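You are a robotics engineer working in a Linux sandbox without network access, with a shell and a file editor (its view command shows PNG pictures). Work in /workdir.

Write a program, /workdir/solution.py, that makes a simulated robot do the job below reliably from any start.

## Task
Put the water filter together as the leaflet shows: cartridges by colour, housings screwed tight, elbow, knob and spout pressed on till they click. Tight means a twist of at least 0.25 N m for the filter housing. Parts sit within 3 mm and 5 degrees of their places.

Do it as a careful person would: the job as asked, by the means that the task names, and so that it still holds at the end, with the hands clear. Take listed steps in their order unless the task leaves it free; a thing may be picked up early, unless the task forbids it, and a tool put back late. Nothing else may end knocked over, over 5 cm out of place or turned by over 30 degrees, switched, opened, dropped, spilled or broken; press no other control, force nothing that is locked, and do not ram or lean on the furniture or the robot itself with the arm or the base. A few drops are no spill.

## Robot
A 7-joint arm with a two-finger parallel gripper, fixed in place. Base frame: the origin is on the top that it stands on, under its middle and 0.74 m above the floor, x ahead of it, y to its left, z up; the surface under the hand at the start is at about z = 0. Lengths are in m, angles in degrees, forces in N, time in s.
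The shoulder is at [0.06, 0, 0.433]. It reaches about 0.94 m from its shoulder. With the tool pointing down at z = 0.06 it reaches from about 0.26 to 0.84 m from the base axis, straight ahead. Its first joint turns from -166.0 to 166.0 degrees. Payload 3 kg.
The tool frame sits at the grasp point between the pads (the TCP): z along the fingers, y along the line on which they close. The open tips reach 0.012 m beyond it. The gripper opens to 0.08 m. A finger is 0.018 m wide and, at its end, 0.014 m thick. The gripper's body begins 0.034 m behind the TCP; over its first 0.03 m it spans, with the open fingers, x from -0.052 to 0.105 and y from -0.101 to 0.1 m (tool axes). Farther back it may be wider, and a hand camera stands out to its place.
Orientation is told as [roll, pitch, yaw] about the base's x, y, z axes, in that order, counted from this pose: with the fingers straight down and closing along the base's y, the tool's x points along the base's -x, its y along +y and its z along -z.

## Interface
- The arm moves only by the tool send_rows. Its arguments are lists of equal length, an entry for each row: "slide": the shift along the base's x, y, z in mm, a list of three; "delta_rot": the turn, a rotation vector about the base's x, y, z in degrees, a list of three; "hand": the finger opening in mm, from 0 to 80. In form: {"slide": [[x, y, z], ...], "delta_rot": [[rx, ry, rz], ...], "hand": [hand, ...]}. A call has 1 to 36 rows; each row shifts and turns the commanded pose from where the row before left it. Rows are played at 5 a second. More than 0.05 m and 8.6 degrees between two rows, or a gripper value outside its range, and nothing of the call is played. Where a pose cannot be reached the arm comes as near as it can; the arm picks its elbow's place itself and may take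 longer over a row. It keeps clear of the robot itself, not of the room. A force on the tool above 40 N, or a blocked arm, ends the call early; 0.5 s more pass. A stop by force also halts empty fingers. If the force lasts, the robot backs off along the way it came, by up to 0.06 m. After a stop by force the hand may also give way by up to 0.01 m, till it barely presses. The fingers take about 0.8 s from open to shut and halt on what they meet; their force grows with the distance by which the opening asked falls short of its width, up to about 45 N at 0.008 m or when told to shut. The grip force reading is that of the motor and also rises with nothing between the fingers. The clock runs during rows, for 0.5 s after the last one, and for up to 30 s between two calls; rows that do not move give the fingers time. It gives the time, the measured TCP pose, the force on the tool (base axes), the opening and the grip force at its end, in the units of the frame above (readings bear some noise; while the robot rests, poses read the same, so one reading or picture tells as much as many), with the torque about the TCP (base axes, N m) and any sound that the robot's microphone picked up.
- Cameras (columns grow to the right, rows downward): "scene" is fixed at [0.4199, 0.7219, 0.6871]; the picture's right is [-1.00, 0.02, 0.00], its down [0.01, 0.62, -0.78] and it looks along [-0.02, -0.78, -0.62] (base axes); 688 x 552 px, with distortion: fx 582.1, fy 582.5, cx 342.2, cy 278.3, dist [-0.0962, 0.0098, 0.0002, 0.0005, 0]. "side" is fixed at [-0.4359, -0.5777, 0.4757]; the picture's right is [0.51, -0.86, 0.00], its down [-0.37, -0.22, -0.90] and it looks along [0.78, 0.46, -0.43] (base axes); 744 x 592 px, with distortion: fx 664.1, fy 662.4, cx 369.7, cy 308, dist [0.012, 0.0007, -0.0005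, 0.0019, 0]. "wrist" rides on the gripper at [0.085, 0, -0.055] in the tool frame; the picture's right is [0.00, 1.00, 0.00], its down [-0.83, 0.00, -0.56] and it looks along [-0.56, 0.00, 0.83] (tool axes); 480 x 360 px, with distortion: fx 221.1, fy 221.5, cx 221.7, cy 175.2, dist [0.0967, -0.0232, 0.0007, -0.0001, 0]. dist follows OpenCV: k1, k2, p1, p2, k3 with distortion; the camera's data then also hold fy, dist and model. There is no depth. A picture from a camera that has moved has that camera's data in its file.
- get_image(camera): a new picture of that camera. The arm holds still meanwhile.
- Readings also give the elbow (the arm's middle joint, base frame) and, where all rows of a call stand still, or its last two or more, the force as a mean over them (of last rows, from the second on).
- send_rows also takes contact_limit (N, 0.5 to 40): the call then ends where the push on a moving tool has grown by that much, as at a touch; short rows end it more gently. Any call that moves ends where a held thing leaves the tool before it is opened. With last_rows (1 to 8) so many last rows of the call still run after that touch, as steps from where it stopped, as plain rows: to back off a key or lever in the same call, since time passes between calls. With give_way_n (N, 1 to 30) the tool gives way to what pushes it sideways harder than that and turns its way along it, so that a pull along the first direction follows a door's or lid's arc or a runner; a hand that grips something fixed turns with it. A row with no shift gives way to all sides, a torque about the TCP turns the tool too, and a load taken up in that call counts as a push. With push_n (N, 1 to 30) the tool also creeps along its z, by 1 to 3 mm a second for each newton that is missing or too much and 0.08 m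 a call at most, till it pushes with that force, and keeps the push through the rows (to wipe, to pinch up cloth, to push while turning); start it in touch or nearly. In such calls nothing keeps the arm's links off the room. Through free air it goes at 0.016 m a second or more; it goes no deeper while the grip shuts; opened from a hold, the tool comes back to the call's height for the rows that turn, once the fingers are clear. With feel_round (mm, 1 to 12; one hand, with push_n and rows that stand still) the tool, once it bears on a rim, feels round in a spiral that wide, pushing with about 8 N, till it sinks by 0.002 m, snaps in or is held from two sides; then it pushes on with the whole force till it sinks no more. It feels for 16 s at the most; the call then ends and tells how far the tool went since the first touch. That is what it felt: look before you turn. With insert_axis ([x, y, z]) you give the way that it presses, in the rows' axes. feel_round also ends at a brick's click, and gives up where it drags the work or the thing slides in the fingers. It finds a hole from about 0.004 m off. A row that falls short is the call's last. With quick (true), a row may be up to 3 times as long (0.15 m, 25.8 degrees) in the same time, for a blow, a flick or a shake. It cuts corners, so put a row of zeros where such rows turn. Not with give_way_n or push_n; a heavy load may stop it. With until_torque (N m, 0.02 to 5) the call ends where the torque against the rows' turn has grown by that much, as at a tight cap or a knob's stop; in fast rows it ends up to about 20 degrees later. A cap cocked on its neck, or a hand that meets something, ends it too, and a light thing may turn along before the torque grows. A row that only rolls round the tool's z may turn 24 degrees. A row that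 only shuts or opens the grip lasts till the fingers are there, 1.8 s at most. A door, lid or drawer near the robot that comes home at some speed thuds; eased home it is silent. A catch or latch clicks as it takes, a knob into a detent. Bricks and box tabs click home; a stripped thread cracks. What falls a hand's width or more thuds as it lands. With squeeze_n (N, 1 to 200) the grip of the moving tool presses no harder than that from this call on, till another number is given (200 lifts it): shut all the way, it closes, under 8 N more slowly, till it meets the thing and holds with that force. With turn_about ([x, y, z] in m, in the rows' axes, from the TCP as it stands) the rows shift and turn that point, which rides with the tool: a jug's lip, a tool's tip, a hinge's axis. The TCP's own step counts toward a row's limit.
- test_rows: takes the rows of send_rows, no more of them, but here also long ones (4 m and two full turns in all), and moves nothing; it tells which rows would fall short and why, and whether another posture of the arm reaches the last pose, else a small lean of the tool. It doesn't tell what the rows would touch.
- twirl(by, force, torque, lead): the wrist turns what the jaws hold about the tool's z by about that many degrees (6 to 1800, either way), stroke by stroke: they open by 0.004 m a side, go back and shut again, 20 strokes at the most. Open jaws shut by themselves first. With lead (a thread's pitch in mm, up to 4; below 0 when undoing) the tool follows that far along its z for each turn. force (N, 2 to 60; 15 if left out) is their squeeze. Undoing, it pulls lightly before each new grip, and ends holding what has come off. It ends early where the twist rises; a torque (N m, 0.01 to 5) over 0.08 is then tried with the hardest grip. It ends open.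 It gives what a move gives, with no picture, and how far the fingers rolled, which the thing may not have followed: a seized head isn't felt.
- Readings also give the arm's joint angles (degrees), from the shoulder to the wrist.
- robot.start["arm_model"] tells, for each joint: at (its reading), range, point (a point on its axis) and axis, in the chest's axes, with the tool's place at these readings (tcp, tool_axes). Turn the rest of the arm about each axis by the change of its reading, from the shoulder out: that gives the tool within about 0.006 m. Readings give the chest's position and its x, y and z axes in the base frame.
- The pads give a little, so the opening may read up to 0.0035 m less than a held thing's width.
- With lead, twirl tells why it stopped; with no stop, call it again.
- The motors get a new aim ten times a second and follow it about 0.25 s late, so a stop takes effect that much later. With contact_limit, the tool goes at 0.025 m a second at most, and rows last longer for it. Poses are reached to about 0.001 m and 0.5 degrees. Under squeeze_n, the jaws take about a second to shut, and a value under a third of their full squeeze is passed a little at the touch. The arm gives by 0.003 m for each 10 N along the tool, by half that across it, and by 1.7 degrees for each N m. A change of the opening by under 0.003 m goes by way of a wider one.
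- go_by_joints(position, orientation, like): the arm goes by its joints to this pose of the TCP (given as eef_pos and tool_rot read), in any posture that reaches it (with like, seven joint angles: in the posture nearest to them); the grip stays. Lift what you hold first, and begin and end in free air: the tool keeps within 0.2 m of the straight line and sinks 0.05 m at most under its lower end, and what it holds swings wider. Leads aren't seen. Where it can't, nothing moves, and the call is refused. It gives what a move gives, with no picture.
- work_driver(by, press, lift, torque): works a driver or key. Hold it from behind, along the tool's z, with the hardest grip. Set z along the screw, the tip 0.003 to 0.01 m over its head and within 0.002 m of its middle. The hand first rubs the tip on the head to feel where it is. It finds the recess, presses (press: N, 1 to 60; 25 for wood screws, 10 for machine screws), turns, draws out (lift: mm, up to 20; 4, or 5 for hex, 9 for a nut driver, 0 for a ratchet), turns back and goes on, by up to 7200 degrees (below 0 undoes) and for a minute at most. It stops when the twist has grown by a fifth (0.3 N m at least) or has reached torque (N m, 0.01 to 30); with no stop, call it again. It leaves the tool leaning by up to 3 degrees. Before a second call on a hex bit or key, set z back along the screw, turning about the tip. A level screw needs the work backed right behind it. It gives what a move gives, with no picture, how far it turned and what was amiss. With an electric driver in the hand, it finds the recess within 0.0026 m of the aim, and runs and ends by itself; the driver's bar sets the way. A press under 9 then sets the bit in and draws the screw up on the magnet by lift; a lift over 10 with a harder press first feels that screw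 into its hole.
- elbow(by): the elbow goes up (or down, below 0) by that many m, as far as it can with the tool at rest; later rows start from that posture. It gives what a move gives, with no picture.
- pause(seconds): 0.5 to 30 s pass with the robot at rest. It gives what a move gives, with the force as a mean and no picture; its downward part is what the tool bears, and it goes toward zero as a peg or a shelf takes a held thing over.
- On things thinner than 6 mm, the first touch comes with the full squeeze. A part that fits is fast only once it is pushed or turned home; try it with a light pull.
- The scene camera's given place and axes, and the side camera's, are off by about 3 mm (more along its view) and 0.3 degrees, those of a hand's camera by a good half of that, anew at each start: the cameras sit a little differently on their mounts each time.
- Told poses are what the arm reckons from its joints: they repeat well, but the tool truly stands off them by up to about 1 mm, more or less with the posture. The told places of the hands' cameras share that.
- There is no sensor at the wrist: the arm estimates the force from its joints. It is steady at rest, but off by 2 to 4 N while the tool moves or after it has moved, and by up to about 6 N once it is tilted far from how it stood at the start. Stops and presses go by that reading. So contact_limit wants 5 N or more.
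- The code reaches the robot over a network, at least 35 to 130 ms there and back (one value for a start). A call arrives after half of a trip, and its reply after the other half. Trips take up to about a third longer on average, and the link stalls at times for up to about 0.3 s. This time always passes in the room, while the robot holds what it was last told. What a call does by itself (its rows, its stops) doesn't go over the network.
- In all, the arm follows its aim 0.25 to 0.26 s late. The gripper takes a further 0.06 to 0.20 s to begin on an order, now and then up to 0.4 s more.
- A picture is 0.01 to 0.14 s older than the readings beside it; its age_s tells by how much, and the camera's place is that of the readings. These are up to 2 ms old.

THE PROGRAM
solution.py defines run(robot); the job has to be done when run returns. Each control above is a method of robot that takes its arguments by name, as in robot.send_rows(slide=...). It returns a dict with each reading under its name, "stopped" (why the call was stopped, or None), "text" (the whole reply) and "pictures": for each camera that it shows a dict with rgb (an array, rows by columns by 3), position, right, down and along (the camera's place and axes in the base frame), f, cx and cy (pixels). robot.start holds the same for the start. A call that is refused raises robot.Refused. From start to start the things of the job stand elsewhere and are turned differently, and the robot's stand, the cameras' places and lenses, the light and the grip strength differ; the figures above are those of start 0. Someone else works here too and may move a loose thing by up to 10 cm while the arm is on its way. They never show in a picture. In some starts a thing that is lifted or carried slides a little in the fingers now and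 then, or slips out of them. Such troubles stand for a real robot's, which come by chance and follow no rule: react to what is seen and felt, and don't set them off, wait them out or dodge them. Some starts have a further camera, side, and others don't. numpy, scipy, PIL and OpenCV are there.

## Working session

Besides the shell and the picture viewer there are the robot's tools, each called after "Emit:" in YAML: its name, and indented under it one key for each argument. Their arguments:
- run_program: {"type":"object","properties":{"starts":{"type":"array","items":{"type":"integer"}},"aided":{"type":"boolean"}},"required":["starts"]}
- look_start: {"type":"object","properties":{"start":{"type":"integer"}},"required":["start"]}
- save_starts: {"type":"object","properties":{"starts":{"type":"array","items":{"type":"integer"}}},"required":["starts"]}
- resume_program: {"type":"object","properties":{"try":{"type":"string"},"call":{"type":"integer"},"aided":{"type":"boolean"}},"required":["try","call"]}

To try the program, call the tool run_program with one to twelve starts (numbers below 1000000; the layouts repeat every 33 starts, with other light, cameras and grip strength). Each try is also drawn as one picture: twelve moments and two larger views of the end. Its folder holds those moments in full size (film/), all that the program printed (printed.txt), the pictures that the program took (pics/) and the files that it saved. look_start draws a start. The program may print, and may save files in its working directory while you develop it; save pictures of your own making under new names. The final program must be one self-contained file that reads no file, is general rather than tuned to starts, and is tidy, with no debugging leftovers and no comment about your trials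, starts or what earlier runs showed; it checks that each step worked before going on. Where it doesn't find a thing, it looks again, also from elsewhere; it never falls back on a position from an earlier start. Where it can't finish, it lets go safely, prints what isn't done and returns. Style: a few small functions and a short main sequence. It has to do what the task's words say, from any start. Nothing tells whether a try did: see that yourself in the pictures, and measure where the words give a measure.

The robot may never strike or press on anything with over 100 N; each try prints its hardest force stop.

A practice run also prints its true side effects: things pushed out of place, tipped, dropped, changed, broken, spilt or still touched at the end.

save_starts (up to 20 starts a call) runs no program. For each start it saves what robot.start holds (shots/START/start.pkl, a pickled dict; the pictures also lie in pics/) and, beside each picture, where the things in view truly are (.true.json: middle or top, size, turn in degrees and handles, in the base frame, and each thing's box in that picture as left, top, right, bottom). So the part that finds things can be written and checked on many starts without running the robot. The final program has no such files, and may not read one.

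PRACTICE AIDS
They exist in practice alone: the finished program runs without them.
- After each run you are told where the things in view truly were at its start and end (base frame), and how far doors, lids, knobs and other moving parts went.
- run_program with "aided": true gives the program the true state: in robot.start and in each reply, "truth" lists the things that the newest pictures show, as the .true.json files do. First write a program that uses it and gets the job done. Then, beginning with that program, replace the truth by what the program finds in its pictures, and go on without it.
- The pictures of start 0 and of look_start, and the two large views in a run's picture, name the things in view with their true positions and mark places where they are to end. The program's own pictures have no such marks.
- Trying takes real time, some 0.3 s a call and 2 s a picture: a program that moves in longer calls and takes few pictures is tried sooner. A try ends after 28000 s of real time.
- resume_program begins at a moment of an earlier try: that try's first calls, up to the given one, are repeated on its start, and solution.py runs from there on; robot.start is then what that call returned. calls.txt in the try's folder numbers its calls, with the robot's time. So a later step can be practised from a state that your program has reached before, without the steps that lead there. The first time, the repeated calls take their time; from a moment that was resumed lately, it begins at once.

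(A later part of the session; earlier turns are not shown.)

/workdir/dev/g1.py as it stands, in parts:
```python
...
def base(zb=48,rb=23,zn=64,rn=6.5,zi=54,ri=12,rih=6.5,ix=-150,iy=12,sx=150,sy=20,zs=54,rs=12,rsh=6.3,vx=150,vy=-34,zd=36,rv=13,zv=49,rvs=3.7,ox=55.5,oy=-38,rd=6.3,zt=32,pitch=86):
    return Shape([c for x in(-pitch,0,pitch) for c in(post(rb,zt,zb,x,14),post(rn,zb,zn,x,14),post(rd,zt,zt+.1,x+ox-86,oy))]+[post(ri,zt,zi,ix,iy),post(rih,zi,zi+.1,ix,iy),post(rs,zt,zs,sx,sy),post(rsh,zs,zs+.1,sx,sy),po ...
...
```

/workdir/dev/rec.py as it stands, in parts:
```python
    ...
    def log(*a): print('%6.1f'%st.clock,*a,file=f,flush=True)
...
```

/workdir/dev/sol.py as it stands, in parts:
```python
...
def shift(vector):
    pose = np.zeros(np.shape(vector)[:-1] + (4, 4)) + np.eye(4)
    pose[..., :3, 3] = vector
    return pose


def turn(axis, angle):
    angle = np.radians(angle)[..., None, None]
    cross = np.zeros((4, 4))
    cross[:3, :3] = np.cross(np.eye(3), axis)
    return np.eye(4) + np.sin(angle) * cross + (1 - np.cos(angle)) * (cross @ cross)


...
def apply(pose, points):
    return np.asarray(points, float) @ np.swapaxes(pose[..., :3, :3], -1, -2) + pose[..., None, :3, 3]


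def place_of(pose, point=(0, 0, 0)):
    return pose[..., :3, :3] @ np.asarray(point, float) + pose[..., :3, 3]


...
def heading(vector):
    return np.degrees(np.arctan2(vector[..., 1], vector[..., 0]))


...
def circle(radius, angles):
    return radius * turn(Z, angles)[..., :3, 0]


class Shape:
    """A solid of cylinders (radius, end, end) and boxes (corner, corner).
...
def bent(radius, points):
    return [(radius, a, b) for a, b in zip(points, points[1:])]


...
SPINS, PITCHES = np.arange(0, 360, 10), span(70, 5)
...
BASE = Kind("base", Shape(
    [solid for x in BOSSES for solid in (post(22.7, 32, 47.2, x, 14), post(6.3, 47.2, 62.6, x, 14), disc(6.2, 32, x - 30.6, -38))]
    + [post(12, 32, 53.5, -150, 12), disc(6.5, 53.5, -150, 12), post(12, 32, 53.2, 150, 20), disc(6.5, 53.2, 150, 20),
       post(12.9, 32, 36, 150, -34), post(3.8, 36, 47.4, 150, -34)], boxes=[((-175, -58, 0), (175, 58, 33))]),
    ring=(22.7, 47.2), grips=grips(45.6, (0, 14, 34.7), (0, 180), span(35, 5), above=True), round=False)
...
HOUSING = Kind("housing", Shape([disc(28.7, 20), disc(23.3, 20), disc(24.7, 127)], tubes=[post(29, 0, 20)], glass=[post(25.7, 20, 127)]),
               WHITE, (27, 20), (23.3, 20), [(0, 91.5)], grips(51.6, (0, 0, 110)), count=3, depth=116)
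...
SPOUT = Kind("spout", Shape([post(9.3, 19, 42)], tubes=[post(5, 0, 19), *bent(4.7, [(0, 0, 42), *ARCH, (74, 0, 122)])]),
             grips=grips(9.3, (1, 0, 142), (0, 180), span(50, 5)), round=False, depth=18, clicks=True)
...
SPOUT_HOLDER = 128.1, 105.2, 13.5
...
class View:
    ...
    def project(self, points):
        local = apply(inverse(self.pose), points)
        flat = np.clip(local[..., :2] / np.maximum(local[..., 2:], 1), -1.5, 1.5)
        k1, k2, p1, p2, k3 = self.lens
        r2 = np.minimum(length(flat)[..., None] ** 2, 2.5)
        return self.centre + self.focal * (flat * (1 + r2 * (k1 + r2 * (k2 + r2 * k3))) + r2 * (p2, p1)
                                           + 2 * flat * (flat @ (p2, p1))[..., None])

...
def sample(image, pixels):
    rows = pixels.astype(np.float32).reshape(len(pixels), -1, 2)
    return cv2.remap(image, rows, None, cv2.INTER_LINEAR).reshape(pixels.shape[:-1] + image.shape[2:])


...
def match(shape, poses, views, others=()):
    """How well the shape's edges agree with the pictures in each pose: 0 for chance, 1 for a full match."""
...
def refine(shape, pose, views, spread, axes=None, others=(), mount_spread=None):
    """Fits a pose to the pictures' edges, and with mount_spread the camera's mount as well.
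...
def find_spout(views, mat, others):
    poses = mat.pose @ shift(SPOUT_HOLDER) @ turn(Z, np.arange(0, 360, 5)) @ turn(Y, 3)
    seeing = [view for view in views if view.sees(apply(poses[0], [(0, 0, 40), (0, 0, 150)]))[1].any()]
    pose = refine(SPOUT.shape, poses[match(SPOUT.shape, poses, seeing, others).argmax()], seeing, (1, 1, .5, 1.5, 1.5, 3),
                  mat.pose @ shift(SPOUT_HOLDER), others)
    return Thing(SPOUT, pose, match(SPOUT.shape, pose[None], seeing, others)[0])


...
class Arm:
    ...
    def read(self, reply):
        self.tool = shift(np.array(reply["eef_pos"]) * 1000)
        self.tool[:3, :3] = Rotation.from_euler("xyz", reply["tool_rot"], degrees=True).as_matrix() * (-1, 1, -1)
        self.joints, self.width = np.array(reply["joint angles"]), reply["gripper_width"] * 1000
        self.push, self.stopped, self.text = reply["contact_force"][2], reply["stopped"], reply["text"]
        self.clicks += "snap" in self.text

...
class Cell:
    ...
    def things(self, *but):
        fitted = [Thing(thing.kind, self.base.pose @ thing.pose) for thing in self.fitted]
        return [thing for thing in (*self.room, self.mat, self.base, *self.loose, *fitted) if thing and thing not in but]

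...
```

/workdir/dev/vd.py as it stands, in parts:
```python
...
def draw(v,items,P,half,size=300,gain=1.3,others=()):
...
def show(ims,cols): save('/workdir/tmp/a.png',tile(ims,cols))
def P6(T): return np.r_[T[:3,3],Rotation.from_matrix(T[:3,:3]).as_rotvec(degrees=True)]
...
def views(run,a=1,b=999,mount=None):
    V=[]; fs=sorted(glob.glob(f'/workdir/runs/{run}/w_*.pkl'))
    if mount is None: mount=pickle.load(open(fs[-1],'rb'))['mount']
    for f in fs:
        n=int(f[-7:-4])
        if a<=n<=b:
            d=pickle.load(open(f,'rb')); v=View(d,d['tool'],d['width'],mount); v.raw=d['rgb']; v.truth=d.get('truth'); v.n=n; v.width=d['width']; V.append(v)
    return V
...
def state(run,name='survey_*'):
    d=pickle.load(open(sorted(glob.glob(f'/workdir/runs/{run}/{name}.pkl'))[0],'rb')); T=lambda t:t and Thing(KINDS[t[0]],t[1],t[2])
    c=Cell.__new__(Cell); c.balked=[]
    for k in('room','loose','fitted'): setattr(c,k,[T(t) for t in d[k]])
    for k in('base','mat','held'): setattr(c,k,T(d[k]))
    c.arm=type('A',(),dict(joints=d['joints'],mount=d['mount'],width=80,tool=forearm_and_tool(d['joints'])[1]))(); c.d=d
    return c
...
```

```bash
cd /workdir; tail -1 runs/017_start1/log.txt; grep -n -E 'TROUBLE' runs/017_start1/log.txt | cut -c1-120; echo; grep -E '>> (plan_grip|pick|set_in|is_seated|press_seal)|TRUE|TROUBLE' runs/017_start26/log.txt | cut -c1-200
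```

```text
2419.2 real time 3312 cpu 1034
263: 355.9 TROUBLE there is no way to grip the seal
692: 862.2 TROUBLE the grip missed the stopper
1047:1467.1 TROUBLE the housing is not where it was
1191:1779.8 TROUBLE the housing is not tight
1545:2220.6 TROUBLE the part does not click
1693:2419.2 TROUBLE no spout was found
1694:2419.2 TROUBLE too many attempts have failed

 274.7 >> is_seated  <seal 224.6 149.0 16.0 lean 0.0 yaw 7.6 L0.71> -86.0 14.0 32.0 lean 0.0 yaw 0.0 -> False (0s)
 274.7 >> plan_grip  <seal 224.6 149.0 16.0 lean 0.0 yaw 7.6 L0.71> 342.7 480.8 51.2 lean 0.0 yaw -83.1 ->  (2s)
 294.2 >> pick  <seal 225.1 148.9 16.3 lean 0.1 yaw 7.7 L0.71> 342.7 480.8 51.2 lean 0.0 yaw -83.1  ->  (3s)
 309.8 >> set_in  -86.0 14.0 32.0 lean 0.0 yaw 0.0 -> <seal 342.1 481.3 53.1 lean 0.2 yaw 56.9 L0.00> (1s)
 317.4 >> is_seated  <seal 342.3 480.8 34.1 lean 0.2 yaw 50.2 L0.00> -86.0 14.0 32.0 lean 0.0 yaw 0.0 -> True (0s)
 317.4 >> is_seated  <seal 342.3 480.8 34.1 lean 0.2 yaw 50.2 L0.00> -86.0 14.0 32.0 lean 0.0 yaw 0.0 -> True (0s)
 317.4 >> is_seated  <seal 342.3 480.8 34.1 lean 0.2 yaw 50.2 L0.00> -86.0 14.0 32.0 lean 0.0 yaw 0.0 -> True (0s)
 317.4    TRUE lter base 339 394 32 sing seal 342 481 34 e stopper 193 318 12
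 328.7 >> is_seated  <seal 313.9 148.3 16.0 lean 0.0 yaw 2.0 L0.68> 0.0 14.0 32.0 lean 0.0 yaw 0.0 -> False (0s)
 328.7 >> plan_grip  <seal 313.9 148.3 16.0 lean 0.0 yaw 2.0 L0.68> 352.5 395.7 51.2 lean 0.0 yaw -83.1 ->  (3s)
 351.0 >> pick  <seal 315.0 148.1 16.6 lean 0.3 yaw 2.1 L0.68> 352.5 395.7 51.2 lean 0.0 yaw -83.1  ->  (3s)
 364.4 >> set_in  0.0 14.0 32.0 lean 0.0 yaw 0.0 -> <seal 352.4 396.8 51.6 lean 0.3 yaw 37.3 L0.00> (1s)
 371.2 >> is_seated  <seal 353.8 402.0 43.1 lean 23.9 yaw 46.0 L0.00> 0.0 14.0 32.0 lean 0.0 yaw 0.0 -> False (0s)
 380.6 TROUBLE the hand fell short: stopped in row 5: the force on the tool changed by as much as was asked; the commanded pose now lies on the row's line, as far along as the tool got
 644.4 >> is_seated  <seal 404.7 148.0 16.0 lean 0.0 yaw 6.7 L0.71> 0.0 14.0 32.0 lean 0.0 yaw 0.0 -> False (0s)
 644.4 >> plan_grip  <seal 404.7 148.0 16.0 lean 0.0 yaw 6.7 L0.71> 352.9 395.4 51.5 lean 0.0 yaw -83.1 ->  (3s)
 662.3 >> pick  <seal 404.2 148.3 16.1 lean 0.3 yaw 6.6 L0.71> 352.9 395.4 51.5 lean 0.0 yaw -83.1  ->  (3s)
 677.7 >> set_in  0.0 14.0 32.0 lean 0.0 yaw 0.0 -> <seal 353.0 394.9 52.5 lean 0.1 yaw -83.2 L0.00> (1s)
 684.3 >> is_seated  <seal 354.4 396.6 51.6 lean 20.8 yaw -80.8 L0.00> 0.0 14.0 32.0 lean 0.0 yaw 0.0 -> False (0s)
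 692.6 TROUBLE the hand fell short: stopped in row 6: the force on the tool changed by as much as was asked; the commanded pose now lies on the row's line, as far along as the tool got
 692.6 TROUBLE too many attempts have failed
```

View /workdir/runs/017_start1/film.png

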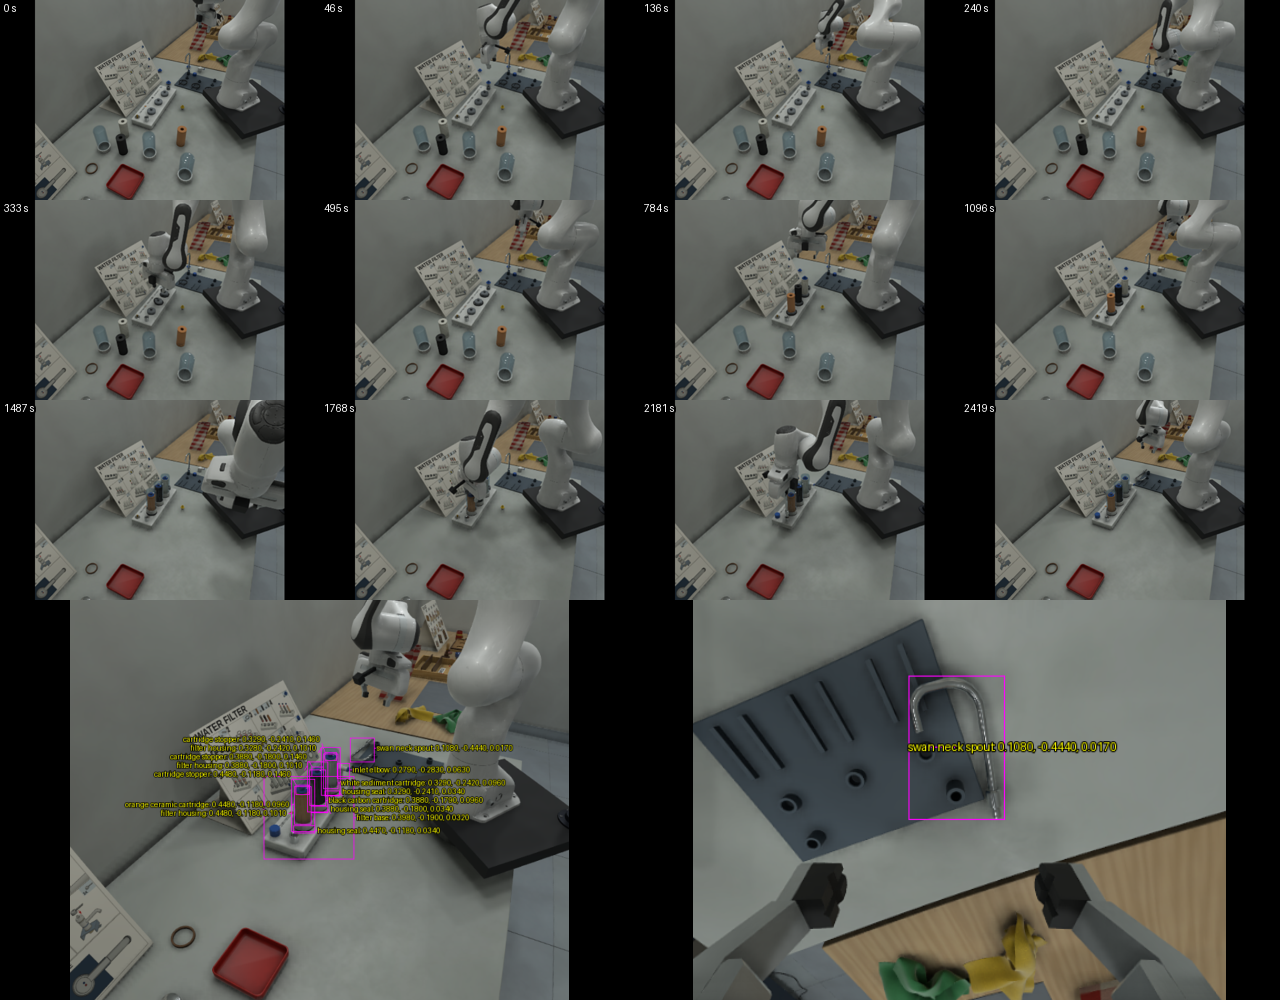

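```bash
cd /workdir; L=runs/017_start1/log.txt; grep -c view $L; cut -c1-165 $L | sed -n '1500,1562p' | grep -v -E 'go_b|view'; echo ......; cut -c1-165 $L | sed -n '680,693p'| grep -v -E 'go_b|view'; echo .....;  cut -c1-165 $L | sed -n '1030,1047p'| grep -v -E 'go_b|view'; echo ....; cut -c1-265 $L | sed -n '1178,1191p'| grep -v -E 'go_b|view'
```

```text
349
2177.4 #1060 send -0.8 -0.1 0.0 n1 | p 487.1 -69.4 211.0 r 0 4 136 F 0 -1 -2 w 9.6
2179.9 #1061 send 1.0 0.7 -31.4 n16 | p 488.7 -69.3 196.5 r 0 4 136 F 0 -1 0 w 9.6 stopped in row 10: F changed by as much as was asked; the commanded pose now lies 
2180.7 #1062 send 0.0 0.0 3.0 n1 | p 488.6 -69.2 199.5 r 0 4 136 F 0 -1 -3 w 9.6
2181.4 #1063 send -0.5 0.5 0.0 n1 | p 488.1 -69.1 200.0 r 0 4 136 F 1 -0 -2 w 9.6
2183.2 #1064 send 0.0 0.4 -20.4 n11 | p 488.8 -68.8 196.5 r 0 4 136 F 1 -1 -2 w 9.6 stopped in row 6: F changed by as much as was asked; the commanded pose now lies 
2183.9 #1065 send 0.0 0.0 3.0 n1 | p 487.6 -68.3 199.3 r 0 4 136 F 1 -1 -4 w 9.6
2184.9 #1066 send 2.5 -0.4 0.0 n1 | p 490.4 -68.9 198.9 r 1 4 136 F 0 0 -2 w 9.6
2186.6 #1067 send -0.3 0.2 -19.3 n10 | p 490.8 -68.8 196.4 r 1 4 136 F 1 -1 -1 w 9.6 stopped in row 6: F changed by as much as was asked; the commanded pose now lies
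2187.3 #1068 send 0.0 0.0 3.0 n1 | p 490.2 -69.7 199.3 r 0 4 136 F 2 -0 -3 w 9.6
2188.0 #1069 send -1.1 2.8 0.0 n1 | p 489.1 -66.6 198.8 r 1 4 136 F 1 -0 -2 w 9.6
2189.7 #1070 send 0.0 -0.3 -19.2 n10 | p 489.8 -66.7 196.1 r 1 4 136 F 2 -0 0 w 9.6 stopped in row 6: F changed by as much as was asked; the commanded pose now lies 
2190.4 #1071 send 0.0 0.0 3.0 n1 | p 489.3 -66.8 199.2 r 0 4 136 F 2 -0 -2 w 9.6
2191.2 #1072 send -2.2 -0.1 0.0 n1 | p 487.6 -66.1 199.0 r 0 4 136 F 2 -0 -2 w 9.6
2192.8 #1073 send -0.5 -0.8 -19.4 n10 | p 487.7 -66.8 196.3 r 0 4 136 F 1 -0 0 w 9.6 stopped in row 5: F changed by as much as was asked; the commanded pose now lies
2193.5 #1074 send 0.0 0.0 3.0 n1 | p 487.1 -66.6 199.4 r 0 4 136 F 1 0 -3 w 9.6
2194.3 #1075 send -1.0 -2.1 0.0 n1 | p 486.8 -68.4 199.2 r 1 4 136 F 1 0 -4 w 9.6
2195.9 #1076 send -0.7 -0.3 -19.6 n10 | p 486.1 -68.9 196.4 r 1 4 136 F 1 -1 -1 w 9.6 stopped in row 6: F changed by as much as was asked; the commanded pose now lie
2196.7 #1077 send 0.0 0.0 3.0 n1 | p 486.0 -68.7 199.0 r 1 4 136 F 2 0 -3 w 9.6
2197.4 #1078 send 1.1 -1.7 0.0 n1 | p 486.5 -70.3 198.7 r 0 4 136 F 2 0 -3 w 9.6
2199.1 #1079 send 0.6 -0.1 -19.1 n10 | p 487.8 -70.6 196.2 r 0 4 136 F 2 -0 -0 w 9.6 stopped in row 6: F changed by as much as was asked; the commanded pose now lies
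2199.8 #1080 send 0.0 0.0 3.0 n1 | p 486.7 -70.4 198.9 r 0 4 136 F 1 -0 -2 w 9.6
2200.6 #1081 send 2.4 0.0 0.0 n1 | p 489.8 -70.8 199.3 r 1 4 136 F 1 1 -2 w 9.6
2202.2 #1082 send -0.7 0.4 -19.7 n10 | p 490.1 -71.1 195.9 r 1 4 136 F 1 0 1 w 9.6 stopped in row 5: F changed by as much as was asked; the commanded pose now lies o
2202.9 #1083 send 0.0 0.0 3.0 n1 | p 489.6 -70.6 198.9 r 0 4 136 F 0 0 -2 w 9.6
2203.6 #1084 send 2.0 1.9 0.0 n1 | p 491.1 -68.4 198.3 r 0 5 136 F 1 -0 -1 w 9.6
2205.3 #1085 send 0.5 -0.3 -18.7 n10 | p 492.6 -68.9 195.8 r 1 4 136 F 2 -1 0 w 9.6 stopped in row 6: F changed by as much as was asked; the commanded pose now lies 
2206.1 #1086 send 0.0 0.0 3.0 n1 | p 491.3 -68.5 198.2 r 1 4 136 F 1 -0 -3 w 9.6
2206.8 #1087 send -1.4 2.9 0.0 n1 | p 490.4 -65.5 198.4 r 0 4 136 F 1 -1 -2 w 9.6
2209.3 #1088 send -0.5 -0.1 -18.8 n10 | p 489.3 -65.4 179.0 r 0 4 136 F 0 0 0 w 9.5
2209.3 >> lower  488.1 -68.7 180.6 lean 4.2 yaw -224.0 ->  (0s)
2210.1 #1089 send 0.0 0.0 -1.2 n1 | p 489.3 -65.3 178.2 r 0 5 136 F 1 -0 0 w 9.6
2210.9 #1090 send 0.0 0.0 -1.2 n1 | p 489.4 -65.3 178.1 r 0 4 136 F -0 -0 3 w 9.5
2211.6 #1091 send 0.0 0.0 -1.2 n1 | p 489.8 -65.4 178.1 r 0 5 136 F -0 -0 5 w 9.5
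2212.3 #1092 send 0.0 0.0 -1.2 n1 | p 489.9 -65.6 178.1 r 0 5 136 F 0 -0 7 w 9.5
2213.1 #1093 send 0.0 0.0 -1.2 n1 | p 490.1 -65.6 178.1 r 0 5 136 F 0 -1 10 w 9.5
2213.8 #1094 send 0.0 0.0 -1.2 n1 | p 490.7 -65.7 178.1 r 0 5 136 F 0 -1 12 w 9.5
2214.6 #1095 send 0.0 0.0 -1.2 n1 | p 491.2 -65.8 178.0 r 0 5 136 F 0 -1 16 w 9.6
2215.4 #1096 send 0.0 0.0 -1.2 n1 | p 491.9 -65.9 177.8 r 0 5 136 F 1 -2 18 w 9.6
2216.2 #1097 send 0.0 0.0 -1.2 n1 | p 492.1 -66.0 177.7 r 0 5 136 F 1 -2 21 w 9.6
2216.9 #1098 send 0.0 0.0 -1.2 n1 | p 492.5 -66.4 177.5 r 0 5 136 F 1 -2 23 w 9.6
2217.7 #1099 send 0.0 0.0 -1.2 n1 | p 492.7 -66.6 177.2 r 0 5 136 F 2 -2 25 w 9.6
2218.4 #1100 send 0.0 0.0 -1.2 n1 | p 492.4 -66.7 175.0 r 0 5 136 F 2 -3 23 w 9.6
2219.1 #1101 send 0.0 0.0 -1.2 n1 | p 492.4 -66.9 174.9 r 0 5 136 F 2 -3 25 w 9.6
2219.9 #1102 send 0.0 0.0 -1.2 n1 | p 492.8 -67.3 174.6 r 0 5 136 F 2 -3 27 w 9.6
2220.6 #1103 send 0.0 0.0 7.7 n1 | p 490.8 -65.9 174.8 r 0 5 136 F 2 -2 9 w 9.6
2220.6 TROUBLE the part does not click
2222.3 #1104 send 0.0 0.0 30.0 n6 | p 489.1 -65.5 200.2 r 1 4 136 F 1 -1 -4 w 9.5
2232.9 #1110 send 1.4 1.9 -70.0 n4 | p 74.0 -449.1 188.6 r -0 2 -132 F 1 -0 -2 w 9.5
2233.7 #1111 send 0.1 0.1 0.0 n1 | p 73.7 -449.0 188.6 r 0 2 -132 F 0 0 -3 w 9.5
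2237.4 #1112 send 0.4 -0.0 -30.6 n16 | p 74.5 -448.7 158.9 r 0 2 -132 F 1 -2 -2 w 9.5
2237.4 >> lower  74.1 -449.0 159.0 lean 2.1 yaw -131.7 ->  (0s)
2238.6 #1113 send 0.0 0.0 0.0 n1 | p 74.6 -448.7 159.0 r 0 2 -131 F 1 -2 -2 w 17.5
2240.1 #1114 send -2.2 -2.4 84.9 n5 | p 72.0 -451.2 243.6 r 0 2 -131 F 1 1 -3 w 17.5
2240.1 >> set_down  69.2 -453.4 14.5 lean 2.2 yaw 48.4 -> <spout 70.1 -453.1 14.5 lean 2.0 yaw 48.7 L0.00> (0s)
2240.1 >> back_off  ->  (0s)
2241.4 #1115 send 0.0 0.0 0.0 n1 | p 72.3 -451.3 243.6 r 0 2 -131 F 1 0 -3 w 79.6
......
 842.4 >> is_seated  <stopper 244.7 -573.1 0.0 lean 0.0 yaw 8.9 L0.63> 86.0 14.0 133.5 lean 0.0 yaw 0.0 -> False (0s)
 842.4 >> plan_grip  <stopper 244.7 -573.1 0.0 lean 0.0 yaw 8.9 L0.63> 447.4 -120.1 133.5 lean 0.0 yaw 46.4 ->  (1s)
 847.5 #457 send 0.0 0.0 0.0 n1 | p 251.5 -562.0 134.6 r 0 9 -120 F 0 -0 0 w 24.8
 858.4 #464 send 1.6 4.7 -63.1 n4 | p 243.8 -575.0 48.8 r 0 -5 69 F 0 -1 1 w 24.8
 860.1 #465 send 0.7 1.4 -21.5 n6 | p 244.2 -574.1 27.1 r -0 -5 69 F 1 -1 -1 w 24.8
 861.2 #466 send 0.0 0.0 0.0 n1 | p 244.2 -574.1 27.1 r -0 -5 69 F 1 -1 -0 w 0.0
 862.2 #467 send 0.0 0.0 0.0 n1 | p 244.2 -574.1 27.0 r -0 -5 69 F 1 -1 -0 w 24.0
 862.2 TROUBLE the grip missed the stopper
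 863.9 #468 send -3.2 -6.7 84.7 n5 | p 241.0 -580.4 111.9 r -0 -5 69 F 2 -1 -1 w 24.0
.....
1447.4 #711 send 0.1 0.9 -0.1 n1 | p 447.0 -117.4 282.9 r 0 0 -93 F 1 -1 -2 w 51.4
1448.2 #712 send -0.2 -0.2 0.0 n1 | p 446.0 -116.9 282.7 r 1 -0 -93 F 1 -1 -2 w 51.4
1452.9 #713 send 0.8 -0.7 -102.7 n21 | p 445.9 -117.3 180.2 r 1 0 -93 F 0 1 -1 w 51.4
1456.4 #714 send 0.9 -0.3 -26.2 n14 | p 447.9 -117.6 155.2 r 0 0 -93 F 2 -1 0 w 51.4 stopped in row 14: F changed by as much as was asked; the commanded pose now lie
1456.4 >> lower  446.8 -117.6 155.0 lean 0.7 yaw -93.1 ->  (0s)
1457.8 #715 send 0.0 0.0 0.0 n1 | p 447.9 -117.6 155.2 r 0 0 -93 F 0 -1 0 w 59.4
1459.4 #716 send -0.6 -0.3 85.0 n5 | p 447.1 -118.1 240.9 r 0 0 -93 F 0 -0 -2 w 59.4
1459.4 >> set_in  86.0 14.0 44.0 lean 0.0 yaw 0.0 -> <housing 447.4 -118.0 44.2 lean 0.3 yaw -143.7 L0.00> (1s)
1460.5 #717 send 0.0 0.0 0.0 n1 | p 447.1 -118.2 240.8 r 0 0 -93 F 0 -0 -1 w 80.0
1467.1 >> refit_base   ->  (0s)
1467.1    base 398.2 -190.4 0.0 lean 0.0 yaw 46.3
1467.1 >> scrutinise  <housing 447.4 -118.0 44.2 lean 0.3 yaw -143.7 L0.00> -> <housing 447.2 -118.2 43.2 lean 0.3 yaw -146.0 L0.35>  (2s)
1467.1 TROUBLE the housing is not where it was
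....
1703.2 #823 send 0.4 -0.0 -62.7 n4 | p 448.1 -119.1 173.2 r 0 0 26 F 0 -0 0 w 63.0
1705.0 #824 send -0.4 0.2 -22.2 n6 | p 447.7 -119.0 151.1 r -0 -0 27 F 1 -0 2 w 63.0
1768.5 #825 twir {'by': 1500, 'force': 30, 'torque': 0.45, 'lead': 2.7} | p 447.2 -118.4 142.7 r 0 -0 -165 F 1 -1 -1 w 66.1 fingers rolled: 1090.0 strokes: 7
1770.0 #826 send 0.4 0.1 85.0 n5 | p 447.6 -118.5 227.3 r 0 -0 -165 F 2 -1 -1 w 66.1
1771.0 #827 send 0.0 0.0 0.0 n1 | p 447.7 -118.5 227.4 r 0 -0 -165 F 2 -1 -1 w 80.0
1779.8 >> refit_base   ->  (0s)
1779.8    base 398.1 -190.4 0.0 lean 0.0 yaw 46.2
1779.8 TROUBLE the housing is not tight
```

```bash
cd /workdir; L=runs/017_start26/log.txt; cut -c1-175 $L | awk '$1>340 && $1<385' | grep -v -E 'go_b'; awk '$1>355.8 && $1<356' runs/017_start1/log.txt | cut -c1-150 | head;  awk '$1>335 && $1<356' runs/017_start1/log.txt | cut -c1-150 | grep '>>'
```

```text
 343.8 #149 view 49
 345.7 #150 send -9.6 -4.2 -61.4 n4 | p 308.4 173.9 52.6 r -0 10 22 F 1 0 2 w 16.6
 347.5 #151 send -2.9 -1.3 -21.6 n6 | p 305.5 172.8 31.4 r -0 10 22 F 1 1 2 w 16.6
 348.8 #152 send 0.0 0.0 0.0 n1 | p 305.3 173.6 32.1 r -0 10 22 F 1 2 5 w 3.8
 349.6 #153 send 0.0 0.0 12.0 n1 | p 305.3 172.4 42.7 r -0 10 22 F 1 1 1 w 3.6
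 351.0 #154 send 10.9 5.8 70.4 n4 | p 316.3 178.9 113.4 r -0 10 22 F 2 1 1 w 3.6
 351.0 >> pick  <seal 315.0 148.1 16.6 lean 0.3 yaw 2.1 L0.68> 352.5 395.7 51.2 lean 0.0 yaw -83.1  ->  (3s)
 354.0 #157 view 50
 354.0 >> refit_base   ->  (0s)
 354.0    base 338.6 394.2 -0.3 lean 0.0 yaw -83.2
 354.0 >> refit_held   ->  (0s)
 354.0    held -0.9 -27.1 13.6 lean 358.1 405.2 134.2 lean 4.4 yaw 37.5
 356.1 #158 send -5.9 -10.0 -70.9 n4 | p 330.6 410.9 77.0 r -0 6 56 F 0 1 3 w 3.6
 356.1 #159 view 51
 356.1 >> refit_base   ->  (0s)
 356.1    base 338.5 394.2 -0.3 lean 0.0 yaw -82.8
 356.1 >> refit_held   ->  (0s)
 356.1    held -1.2 -27.1 13.6 lean 353.1 395.7 63.4 lean 0.6 yaw 37.5
 357.6 #160 send -0.7 0.4 -0.5 n1 | p 330.7 410.8 76.5 r -0 5 56 F 1 1 1 w 3.6
 359.2 #161 send -0.8 0.5 0.0 n1 | p 329.5 412.8 76.5 r -1 6 56 F 0 0 2 w 3.6
 361.3 #162 send 0.4 -1.5 -13.0 n7 | p 329.6 412.3 64.8 r -1 5 56 F -1 3 6 w 3.6
 361.3 >> lower  329.9 411.3 64.5 lean 5.5 yaw 56.0 ->  (0s)
 362.7 #163 send 0.0 0.0 0.0 n1 | p 329.7 412.1 64.9 r -1 5 56 F 0 1 1 w 7.2
 364.4 #164 send 3.3 7.1 84.6 n5 | p 332.8 417.3 147.9 r -1 5 56 F 1 0 1 w 7.2
 364.4 >> set_in  0.0 14.0 32.0 lean 0.0 yaw 0.0 -> <seal 352.4 396.8 51.6 lean 0.3 yaw 37.3 L0.00> (1s)
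 366.0 #165 send 0.0 0.0 0.0 n1 | p 332.8 417.5 147.8 r -1 5 56 F 1 1 1 w 79.9
 367.4 #167 view 52
 371.2 #169 view 53
 371.2 >> refit_base   ->  (0s)
 371.2    base 338.6 394.1 -0.3 lean 0.0 yaw -83.0
 371.2 >> scrutinise  <seal 352.4 396.8 51.6 lean 0.3 yaw 37.3 L0.00> -> <seal 353.8 402.0 43.1 lean 23.9 yaw 46.0 L0.83>  (2s)
 371.2 >> is_seated  <seal 353.8 402.0 43.1 lean 23.9 yaw 46.0 L0.00> 0.0 14.0 32.0 lean 0.0 yaw 0.0 -> False (0s)
 374.5 #170 send 0.0 0.0 0.0 n1 | p 390.5 383.2 170.5 r 0 -4 160 F 0 1 2 w 49.0
 377.3 #173 view 54
 377.3 >> refit_base   ->  (0s)
 377.3    base 338.8 393.9 -0.3 lean 0.0 yaw -83.1
 379.1 #174 send 0.7 -0.3 -63.3 n4 | p 353.1 395.7 71.4 r 0 -0 97 F 1 0 2 w 49.0
 380.6 #175 send -0.4 -0.1 -21.7 n6 | p 353.3 395.6 64.7 r 0 -0 97 F 0 1 4 w 49.2 stopped in row 5: F changed by as much as was asked; the commanded pose now lies on the row's
 380.6 TROUBLE the hand fell short: stopped in row 5: the force on the tool changed by as much as was asked; the commanded pose now lies on the row's line, as far along as the
 382.3 #176 send 0.2 -0.1 85.0 n5 | p 352.8 394.9 149.6 r -0 -0 97 F 1 0 0 w 49.0
 382.3 >> back_off  ->  (0s)
 383.5 #177 send 0.0 0.0 0.0 n1 | p 353.0 395.0 149.4 r 0 0 97 F 1 1 2 w 79.9
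 355.9 #177 go_b dq 1 | p 759.3 94.1 129.7 r -0 9 40 F 0 0 1 w 80.0
 355.9 #178 view 57
 355.9 >> scrutinise  <seal 769.1 103.1 4.8 lean 9.3 yaw 11.8 L0.67> -> <seal 775.3 100.1 -3.1 lean 14.0 yaw -2.6 L0.66>  (2s)
 355.9 >> is_seated  <seal 775.3 100.1 -3.1 lean 14.0 yaw -2.6 L0.67> 86.0 14.0 32.0 lean 0.0 yaw 0.0 -> False (0s)
 355.9 TROUBLE there is no way to grip the seal
 338.0 >> press_seal  0.0 14.0 32.0 lean 0.0 yaw 0.0 ->  (0s)
 343.6 >> refit_base   ->  (0s)
 343.6 >> scrutinise  <seal 388.6 -181.5 41.7 lean 17.1 yaw 15.3 L0.00> -> <seal 389.0 -181.7 34.6 lean 1.0 yaw 8.3 L0.85>  (2s)
 343.6 >> is_seated  <seal 389.0 -181.7 34.6 lean 1.0 yaw 8.3 L0.00> 0.0 14.0 32.0 lean 0.0 yaw 0.0 -> True (0s)
 343.6 >> is_seated  <seal 389.0 -181.7 34.6 lean 1.0 yaw 8.3 L0.00> 0.0 14.0 32.0 lean 0.0 yaw 0.0 -> True (0s)
 343.6 >> fit  seal 0.0 14.0 32.0 lean 0.0 yaw 0.0 ->  (12s)
 355.9 >> scrutinise  <seal 769.1 103.1 4.8 lean 9.3 yaw 11.8 L0.67> -> <seal 775.3 100.1 -3.1 lean 14.0 yaw -2.6 L0.66>  (2s)
 355.9 >> is_seated  <seal 775.3 100.1 -3.1 lean 14.0 yaw -2.6 L0.67> 86.0 14.0 32.0 lean 0.0 yaw 0.0 -> False (0s)
```

```bash
cd /workdir; L=runs/017_start1/log.txt; cut -c1-165 $L | sed -n '1484,1499p' | grep -v -E 'go_b|view'; awk '$1>862 && $1<1200' $L | grep -E '<stopper' | cut -c1-150 | head -8; cd dev; cat > t3.py <<'E'
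from vd import *
import subprocess
V=views('017_start1')
for v in V:
    for t in v.truth or ():
        if 'stopper' in t['name'] and t['centre'][1]<-.45 and t['centre'][0]>.12 and 95<v.n<135: print(v.n,t['centre'],t['size'],end='; ')
print()
L=open('/workdir/runs/017_start1/log.txt').read().split('\n')
print([l for l in L[675:693] if 'view' in l],[l for l in L[1484:1499] if 'view' in l],[l for l in L[1035:1047] if 'view' in l])
E
python3 t3.py; grep -l -i seal ../runs/00[3-9]*/log.txt
```

```text
2165.8 >> pick  <spout 69.2 -453.4 14.5 lean 2.2 yaw 48.4 L0.52> 486.9 -68.3 36.0 lean 0.0 yaw -44.1  ->  (1s)
2173.1 >> refit_base   ->  (0s)
2173.1    base 397.4 -190.5 0.0 lean 0.0 yaw 45.8
2173.1 >> refit_held   ->  (1s)
2173.1    held -14.4 -1.5 143.8 lean 483.2 -62.2 136.0 lean 0.7 yaw -44.0
2175.2 #1057 send 5.3 -5.2 -70.0 n4 | p 488.6 -68.7 210.4 r 1 5 136 F 1 -0 -0 w 9.6
2175.2 >> refit_base   ->  (0s)
2175.2    base 397.1 -190.2 0.0 lean 0.0 yaw 46.1
2175.2 >> refit_held   ->  (1s)
2175.2    held -11.8 -0.4 144.1 lean 488.6 -70.5 65.8 lean 1.0 yaw -44.5
2176.7 #1059 send -0.5 0.0 0.2 n1 | p 488.9 -68.6 210.5 r 1 4 136 F 0 -1 -2 w 9.6
 939.2 >> scrutinise  <stopper 191.0 -585.3 0.0 lean 0.0 yaw -5.4 L0.62> -> <stopper 191.4 -584.4 0.0 lean 0.0 yaw 9.6 L0.69>  (3s)
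1092.3       <stopper 191.4 -584.4 0.0 lean 0.0 yaw 9.6 L0.69>
1102.4 >> scrutinise  <stopper 191.4 -584.4 0.0 lean 0.0 yaw 9.6 L0.69> -> <stopper 191.5 -584.0 0.0 lean 0.0 yaw 2.9 L0.69>  (3s)
1102.4 >> is_seated  <stopper 191.5 -584.0 0.0 lean 0.0 yaw 2.9 L0.69> 86.0 14.0 133.5 lean 0.0 yaw 0.0 -> False (0s)
1102.4 >> plan_grip  <stopper 191.5 -584.0 0.0 lean 0.0 yaw 2.9 L0.69> 447.8 -119.7 133.5 lean 0.0 yaw 46.5 ->  (1s)
1115.7 >> pick  <stopper 191.4 -584.3 0.2 lean 0.1 yaw 2.9 L0.69> 447.8 -119.7 133.5 lean 0.0 yaw 46.5  ->  (1s)
1130.7 >> set_in  86.0 14.0 133.5 lean 0.0 yaw 0.0 -> <stopper 448.8 -119.2 132.6 lean 0.2 yaw 56.3 L0.00> (1s)
1136.7 >> scrutinise  <stopper 448.8 -119.2 132.6 lean 0.2 yaw 56.3 L0.00> -> <stopper 448.5 -118.8 133.6 lean 0.2 yaw 46.1 L0.73>  (2s)
96 [0.246, -0.573, 0.012] [0.032, 0.032, 0.024]; 97 [0.246, -0.573, 0.012] [0.032, 0.032, 0.024]; 98 [0.246, -0.573, 0.012] [0.032, 0.032, 0.024]; 99 [0.246, -0.573, 0.012] [0.032, 0.032, 0.024]; 100 [0.246, -0.573, 0.012] [0.032, 0.032, 0.024]; 101 [0.246, -0.573, 0.012] [0.032, 0.032, 0.024]; 102 [0.246, -0.573, 0.012] [0.032, 0.032, 0.024]; 103 [0.246, -0.573, 0.012] [0.032, 0.032, 0.024]; 104 [0.246, -0.573, 0.012] [0.032, 0.032, 0.024]; 105 [0.246, -0.573, 0.012] [0.032, 0.032, 0.024]; 106 [0.246, -0.573, 0.012] [0.032, 0.032, 0.024]; 107 [0.246, -0.573, 0.012] [0.032, 0.032, 0.024]; 108 [0.246, -0.573, 0.012] [0.032, 0.032, 0.024]; 109 [0.246, -0.573, 0.012] [0.032, 0.032, 0.024]; 110 [0.246, -0.573, 0.012] [0.032, 0.032, 0.024]; 111 [0.246, -0.573, 0.012] [0.032, 0.032, 0.024]; 112 [0.246, -0.573, 0.012] [0.032, 0.032, 0.024]; 113 [0.246, -0.573, 0.012] [0.032, 0.032, 0.024]; 114 [0.246, -0.573, 0.012] [0.032, 0.032, 0.024]; 115 [0.246, -0.573, 0.012] [0.032, 0.032, 0.024]; 116 [0.246, -0.573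, 0.012] [0.032, 0.032, 0.024]; 117 [0.246, -0.573, 0.012] [0.032, 0.032, 0.024]; 118 [0.246, -0.573, 0.012] [0.032, 0.032, 0.024]; 119 [0.246, -0.573, 0.012] [0.032, 0.032, 0.024]; 120 [0.246, -0.573, 0.012] [0.032, 0.032, 0.024]; 121 [0.246, -0.573, 0.012] [0.032, 0.032, 0.024]; 122 [0.246, -0.573, 0.012] [0.032, 0.032, 0.024]; 123 [0.246, -0.573, 0.012] [0.032, 0.032, 0.024]; 124 [0.246, -0.573, 0.012] [0.032, 0.032, 0.024]; 125 [0.246, -0.573, 0.012] [0.032, 0.032, 0.024]; 126 [0.246, -0.573, 0.012] [0.032, 0.032, 0.024]; 127 [0.246, -0.573, 0.012] [0.032, 0.032, 0.024]; 128 [0.246, -0.573, 0.012] [0.032, 0.032, 0.024]; 129 [0.246, -0.573, 0.012] [0.032, 0.032, 0.024]; 130 [0.246, -0.573, 0.012] [0.032, 0.032, 0.024]; 131 [0.246, -0.573, 0.012] [0.032, 0.032, 0.024]; 132 [0.246, -0.573, 0.012] [0.032, 0.032, 0.024]; 133 [0.246, -0.573, 0.012] [0.032, 0.032, 0.024]; 134 [0.192, -0.584, 0.012] [0.032, 0.032, 0.024]; 
[' 842.4 #456 view 132', ' 856.7 #463 view 133'] ['2173.1 #1056 view 299', '2175.2 #1058 view 300'] ['1461.7 #719 view 199', '1467.1 #722 view 200']
../runs/005_start1/log.txt
../runs/006_start1/log.txt
../runs/007_start1/log.txt
../runs/008_start1/log.txt
```

```bash
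cd /workdir/dev; cat > t3.py <<'E'
from vd import *
c=state('017_start1','fit_15'); print(len(c.fitted))
V=views('017_start1',299,300); 
held=[None,None]
ims=[]
B=c.base.pose
for v,p,l in zip(V,((483.2,-62.2,136.0),(488.6,-70.5,65.8)),(0,0)):
    pose=refine(SPOUT.shape,shift(p)@turn(Z,-44.2),[v],(.6,.6,1.5,1,2,2),shift(place_of(v.tool))); print(P6(pose),match(SPOUT.shape,pose[None],[v]))
    ims.append(cv2.resize(cv2.convertScaleAbs(v.raw,alpha=1.3),(400,300)))
    ims.append(draw(v,[(SPOUT.shape,pose),(BASE.shape,B)],place_of(pose,(0,0,10)),45,400))
for v in views('017_start1',199,200):
    ims.append(draw(v,[(HOUSING.shape,B@shift((86,14,44)))],place_of(B,(86,14,100)),85,400,others=[t for t in c.things() if t.kind is not HOUSING]))
show(ims,3)
for run,n,P in(('017_start1',(56,57),(773,102,0)),):
    W=views(run,*n)
    for r in(20,22,24,26,28):
        S=Shape(tubes=bent(2.25, circle(r, np.arange(0, 361, 15)) + 2.25 * Z)); p=refine(S,shift(P),W,(3,3,0,0,0,0)); print(r,match(S,p[None],W),end=' ')
        print([sample(w.tone,w.project(apply(p,circle(r,SPINS)+2*Z))).mean(0) for w in W])
for run,n,x in(('017_start26',(52,53),-86),):
    W=views(run,*n); p=shift((342.3,480.8,34))
    print('seal',[sample(w.tone,w.project(apply(p,circle(26.25,SPINS)+2*Z))).mean(0) for w in W])
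W=views('017_start26',45,48); p=shift((313.9,148.3,16));print('seal',[sample(w.tone,w.project(apply(p,circle(26.25,SPINS)+2*Z))).mean(0) for w in W])
E
python3 t3.py
```

```text
15
[479.43 -62.74 135.95  -0.83   1.33 -44.37] [0.16]
[485.39 -71.09  65.82  -0.76   1.12 -44.31] [0.17]
20 [0.67] [array([-0.51, -0.63, -0.74], dtype=float32), array([-0.62, -0.73, -0.83], dtype=float32)]
22 [0.83] [array([-0.75, -0.97, -1.16], dtype=float32), array([-0.74, -0.96, -1.13], dtype=float32)]
24 [0.73] [array([-0.7 , -0.85, -0.98], dtype=float32), array([-0.65, -0.84, -0.99], dtype=float32)]
26 [0.65] [array([-0.39, -0.49, -0.57], dtype=float32), array([-0.46, -0.55, -0.63], dtype=float32)]
28 [0.6] [array([-0.17, -0.21, -0.23], dtype=float32), array([-0.32, -0.33, -0.34], dtype=float32)]
seal [array([-1.25, -1.24, -1.22], dtype=float32), array([-1.07, -1.07, -1.04], dtype=float32)]
seal [array([0., 0., 0.], dtype=float32), array([0., 0., 0.], dtype=float32), array([-1.47, -1.44, -1.41], dtype=float32), array([-1.39, -1.4 , -1.35], dtype=float32)]
```

View /workdir/tmp/a.png

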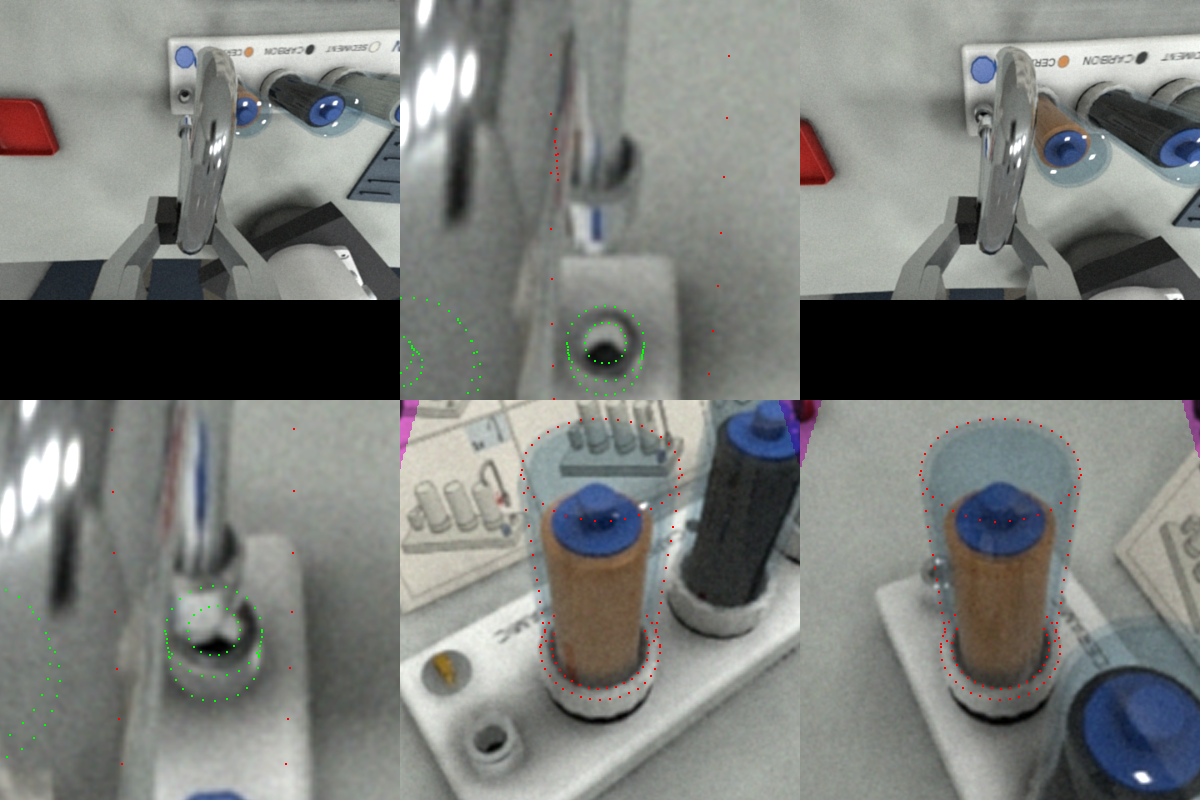

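```bash
cd /workdir/dev; grep -E '<spout' ../runs/017_start1/log.txt | cut -c1-170 | awk '!s[$0]++' | tail -7; cat > t3.py <<'E'
from vd import *
c=state('017_start1','fit_15')
V=views('017_start1',296,298)
for v in V: print([ (t['centre'],t['yaw']) for t in v.truth if 'spout' in t['name']])
sp=[t for t in c.loose if t.kind is SPOUT][0]
f=find_spout(V[:2],c.mat,c.things(sp)); print(P6(f.pose),f.likeness)
poses=c.mat.pose @ shift(SPOUT_HOLDER) @ turn(Z, np.arange(0, 360, 1)) @ turn(Y, 3); s=match(SPOUT.shape,poses,V[:2]); k=s.argmax(); print(heading(poses[k,:3,0]),s[k-12:k+12])
show([draw(v,[(SPOUT.shape,f.pose)],f.middle,105,420) for v in V],3)
E
python3 t3.py
```

```text
2148.3 >> scrutinise  <spout 69.6 -452.8 13.6 lean 2.0 yaw 39.8 L0.52> -> <spout 69.7 -453.3 14.1 lean 1.9 yaw 48.2 L0.47>  (1s)
2148.3 >> plan_grip  <spout 69.7 -453.3 14.1 lean 1.9 yaw 48.2 L0.52> 486.9 -68.3 36.0 lean 0.0 yaw -44.1 ->  (1s)
2165.8 >> pick  <spout 69.2 -453.4 14.5 lean 2.2 yaw 48.4 L0.52> 486.9 -68.3 36.0 lean 0.0 yaw -44.1  ->  (1s)
2240.1 >> set_down  69.2 -453.4 14.5 lean 2.2 yaw 48.4 -> <spout 70.1 -453.1 14.5 lean 2.0 yaw 48.7 L0.00> (0s)
2288.6 >> scrutinise  <spout 70.1 -453.1 14.5 lean 2.0 yaw 48.7 L0.36> -> <spout 71.2 -453.0 13.4 lean 3.2 yaw -222.4 L0.08>  (1s)
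2353.8 >> scrutinise  <spout 70.1 -453.1 14.5 lean 2.0 yaw 48.7 L0.36> -> <spout 70.2 -453.0 13.5 lean 3.5 yaw 16.4 L0.08>  (1s)
2419.2 >> scrutinise  <spout 70.1 -453.1 14.5 lean 2.0 yaw 48.7 L0.36> -> <spout 70.3 -453.0 13.4 lean 2.8 yaw 15.6 L0.06>  (1s)
[([0.099, -0.428, 0.102], 131.0)]
[([0.099, -0.428, 0.102], 131.0)]
[([0.099, -0.428, 0.102], 131.0)]
[  69.71 -453.3    14.15   -0.44    1.95   48.21] 0.47466858571083637
47.43705593406683 [0.26 0.26 0.28 0.3  0.29 0.3  0.31 0.33 0.36 0.37 0.36 0.37 0.38 0.38 0.38 0.35 0.34 0.34 0.34 0.35 0.36 0.36 0.35 0.35]
```

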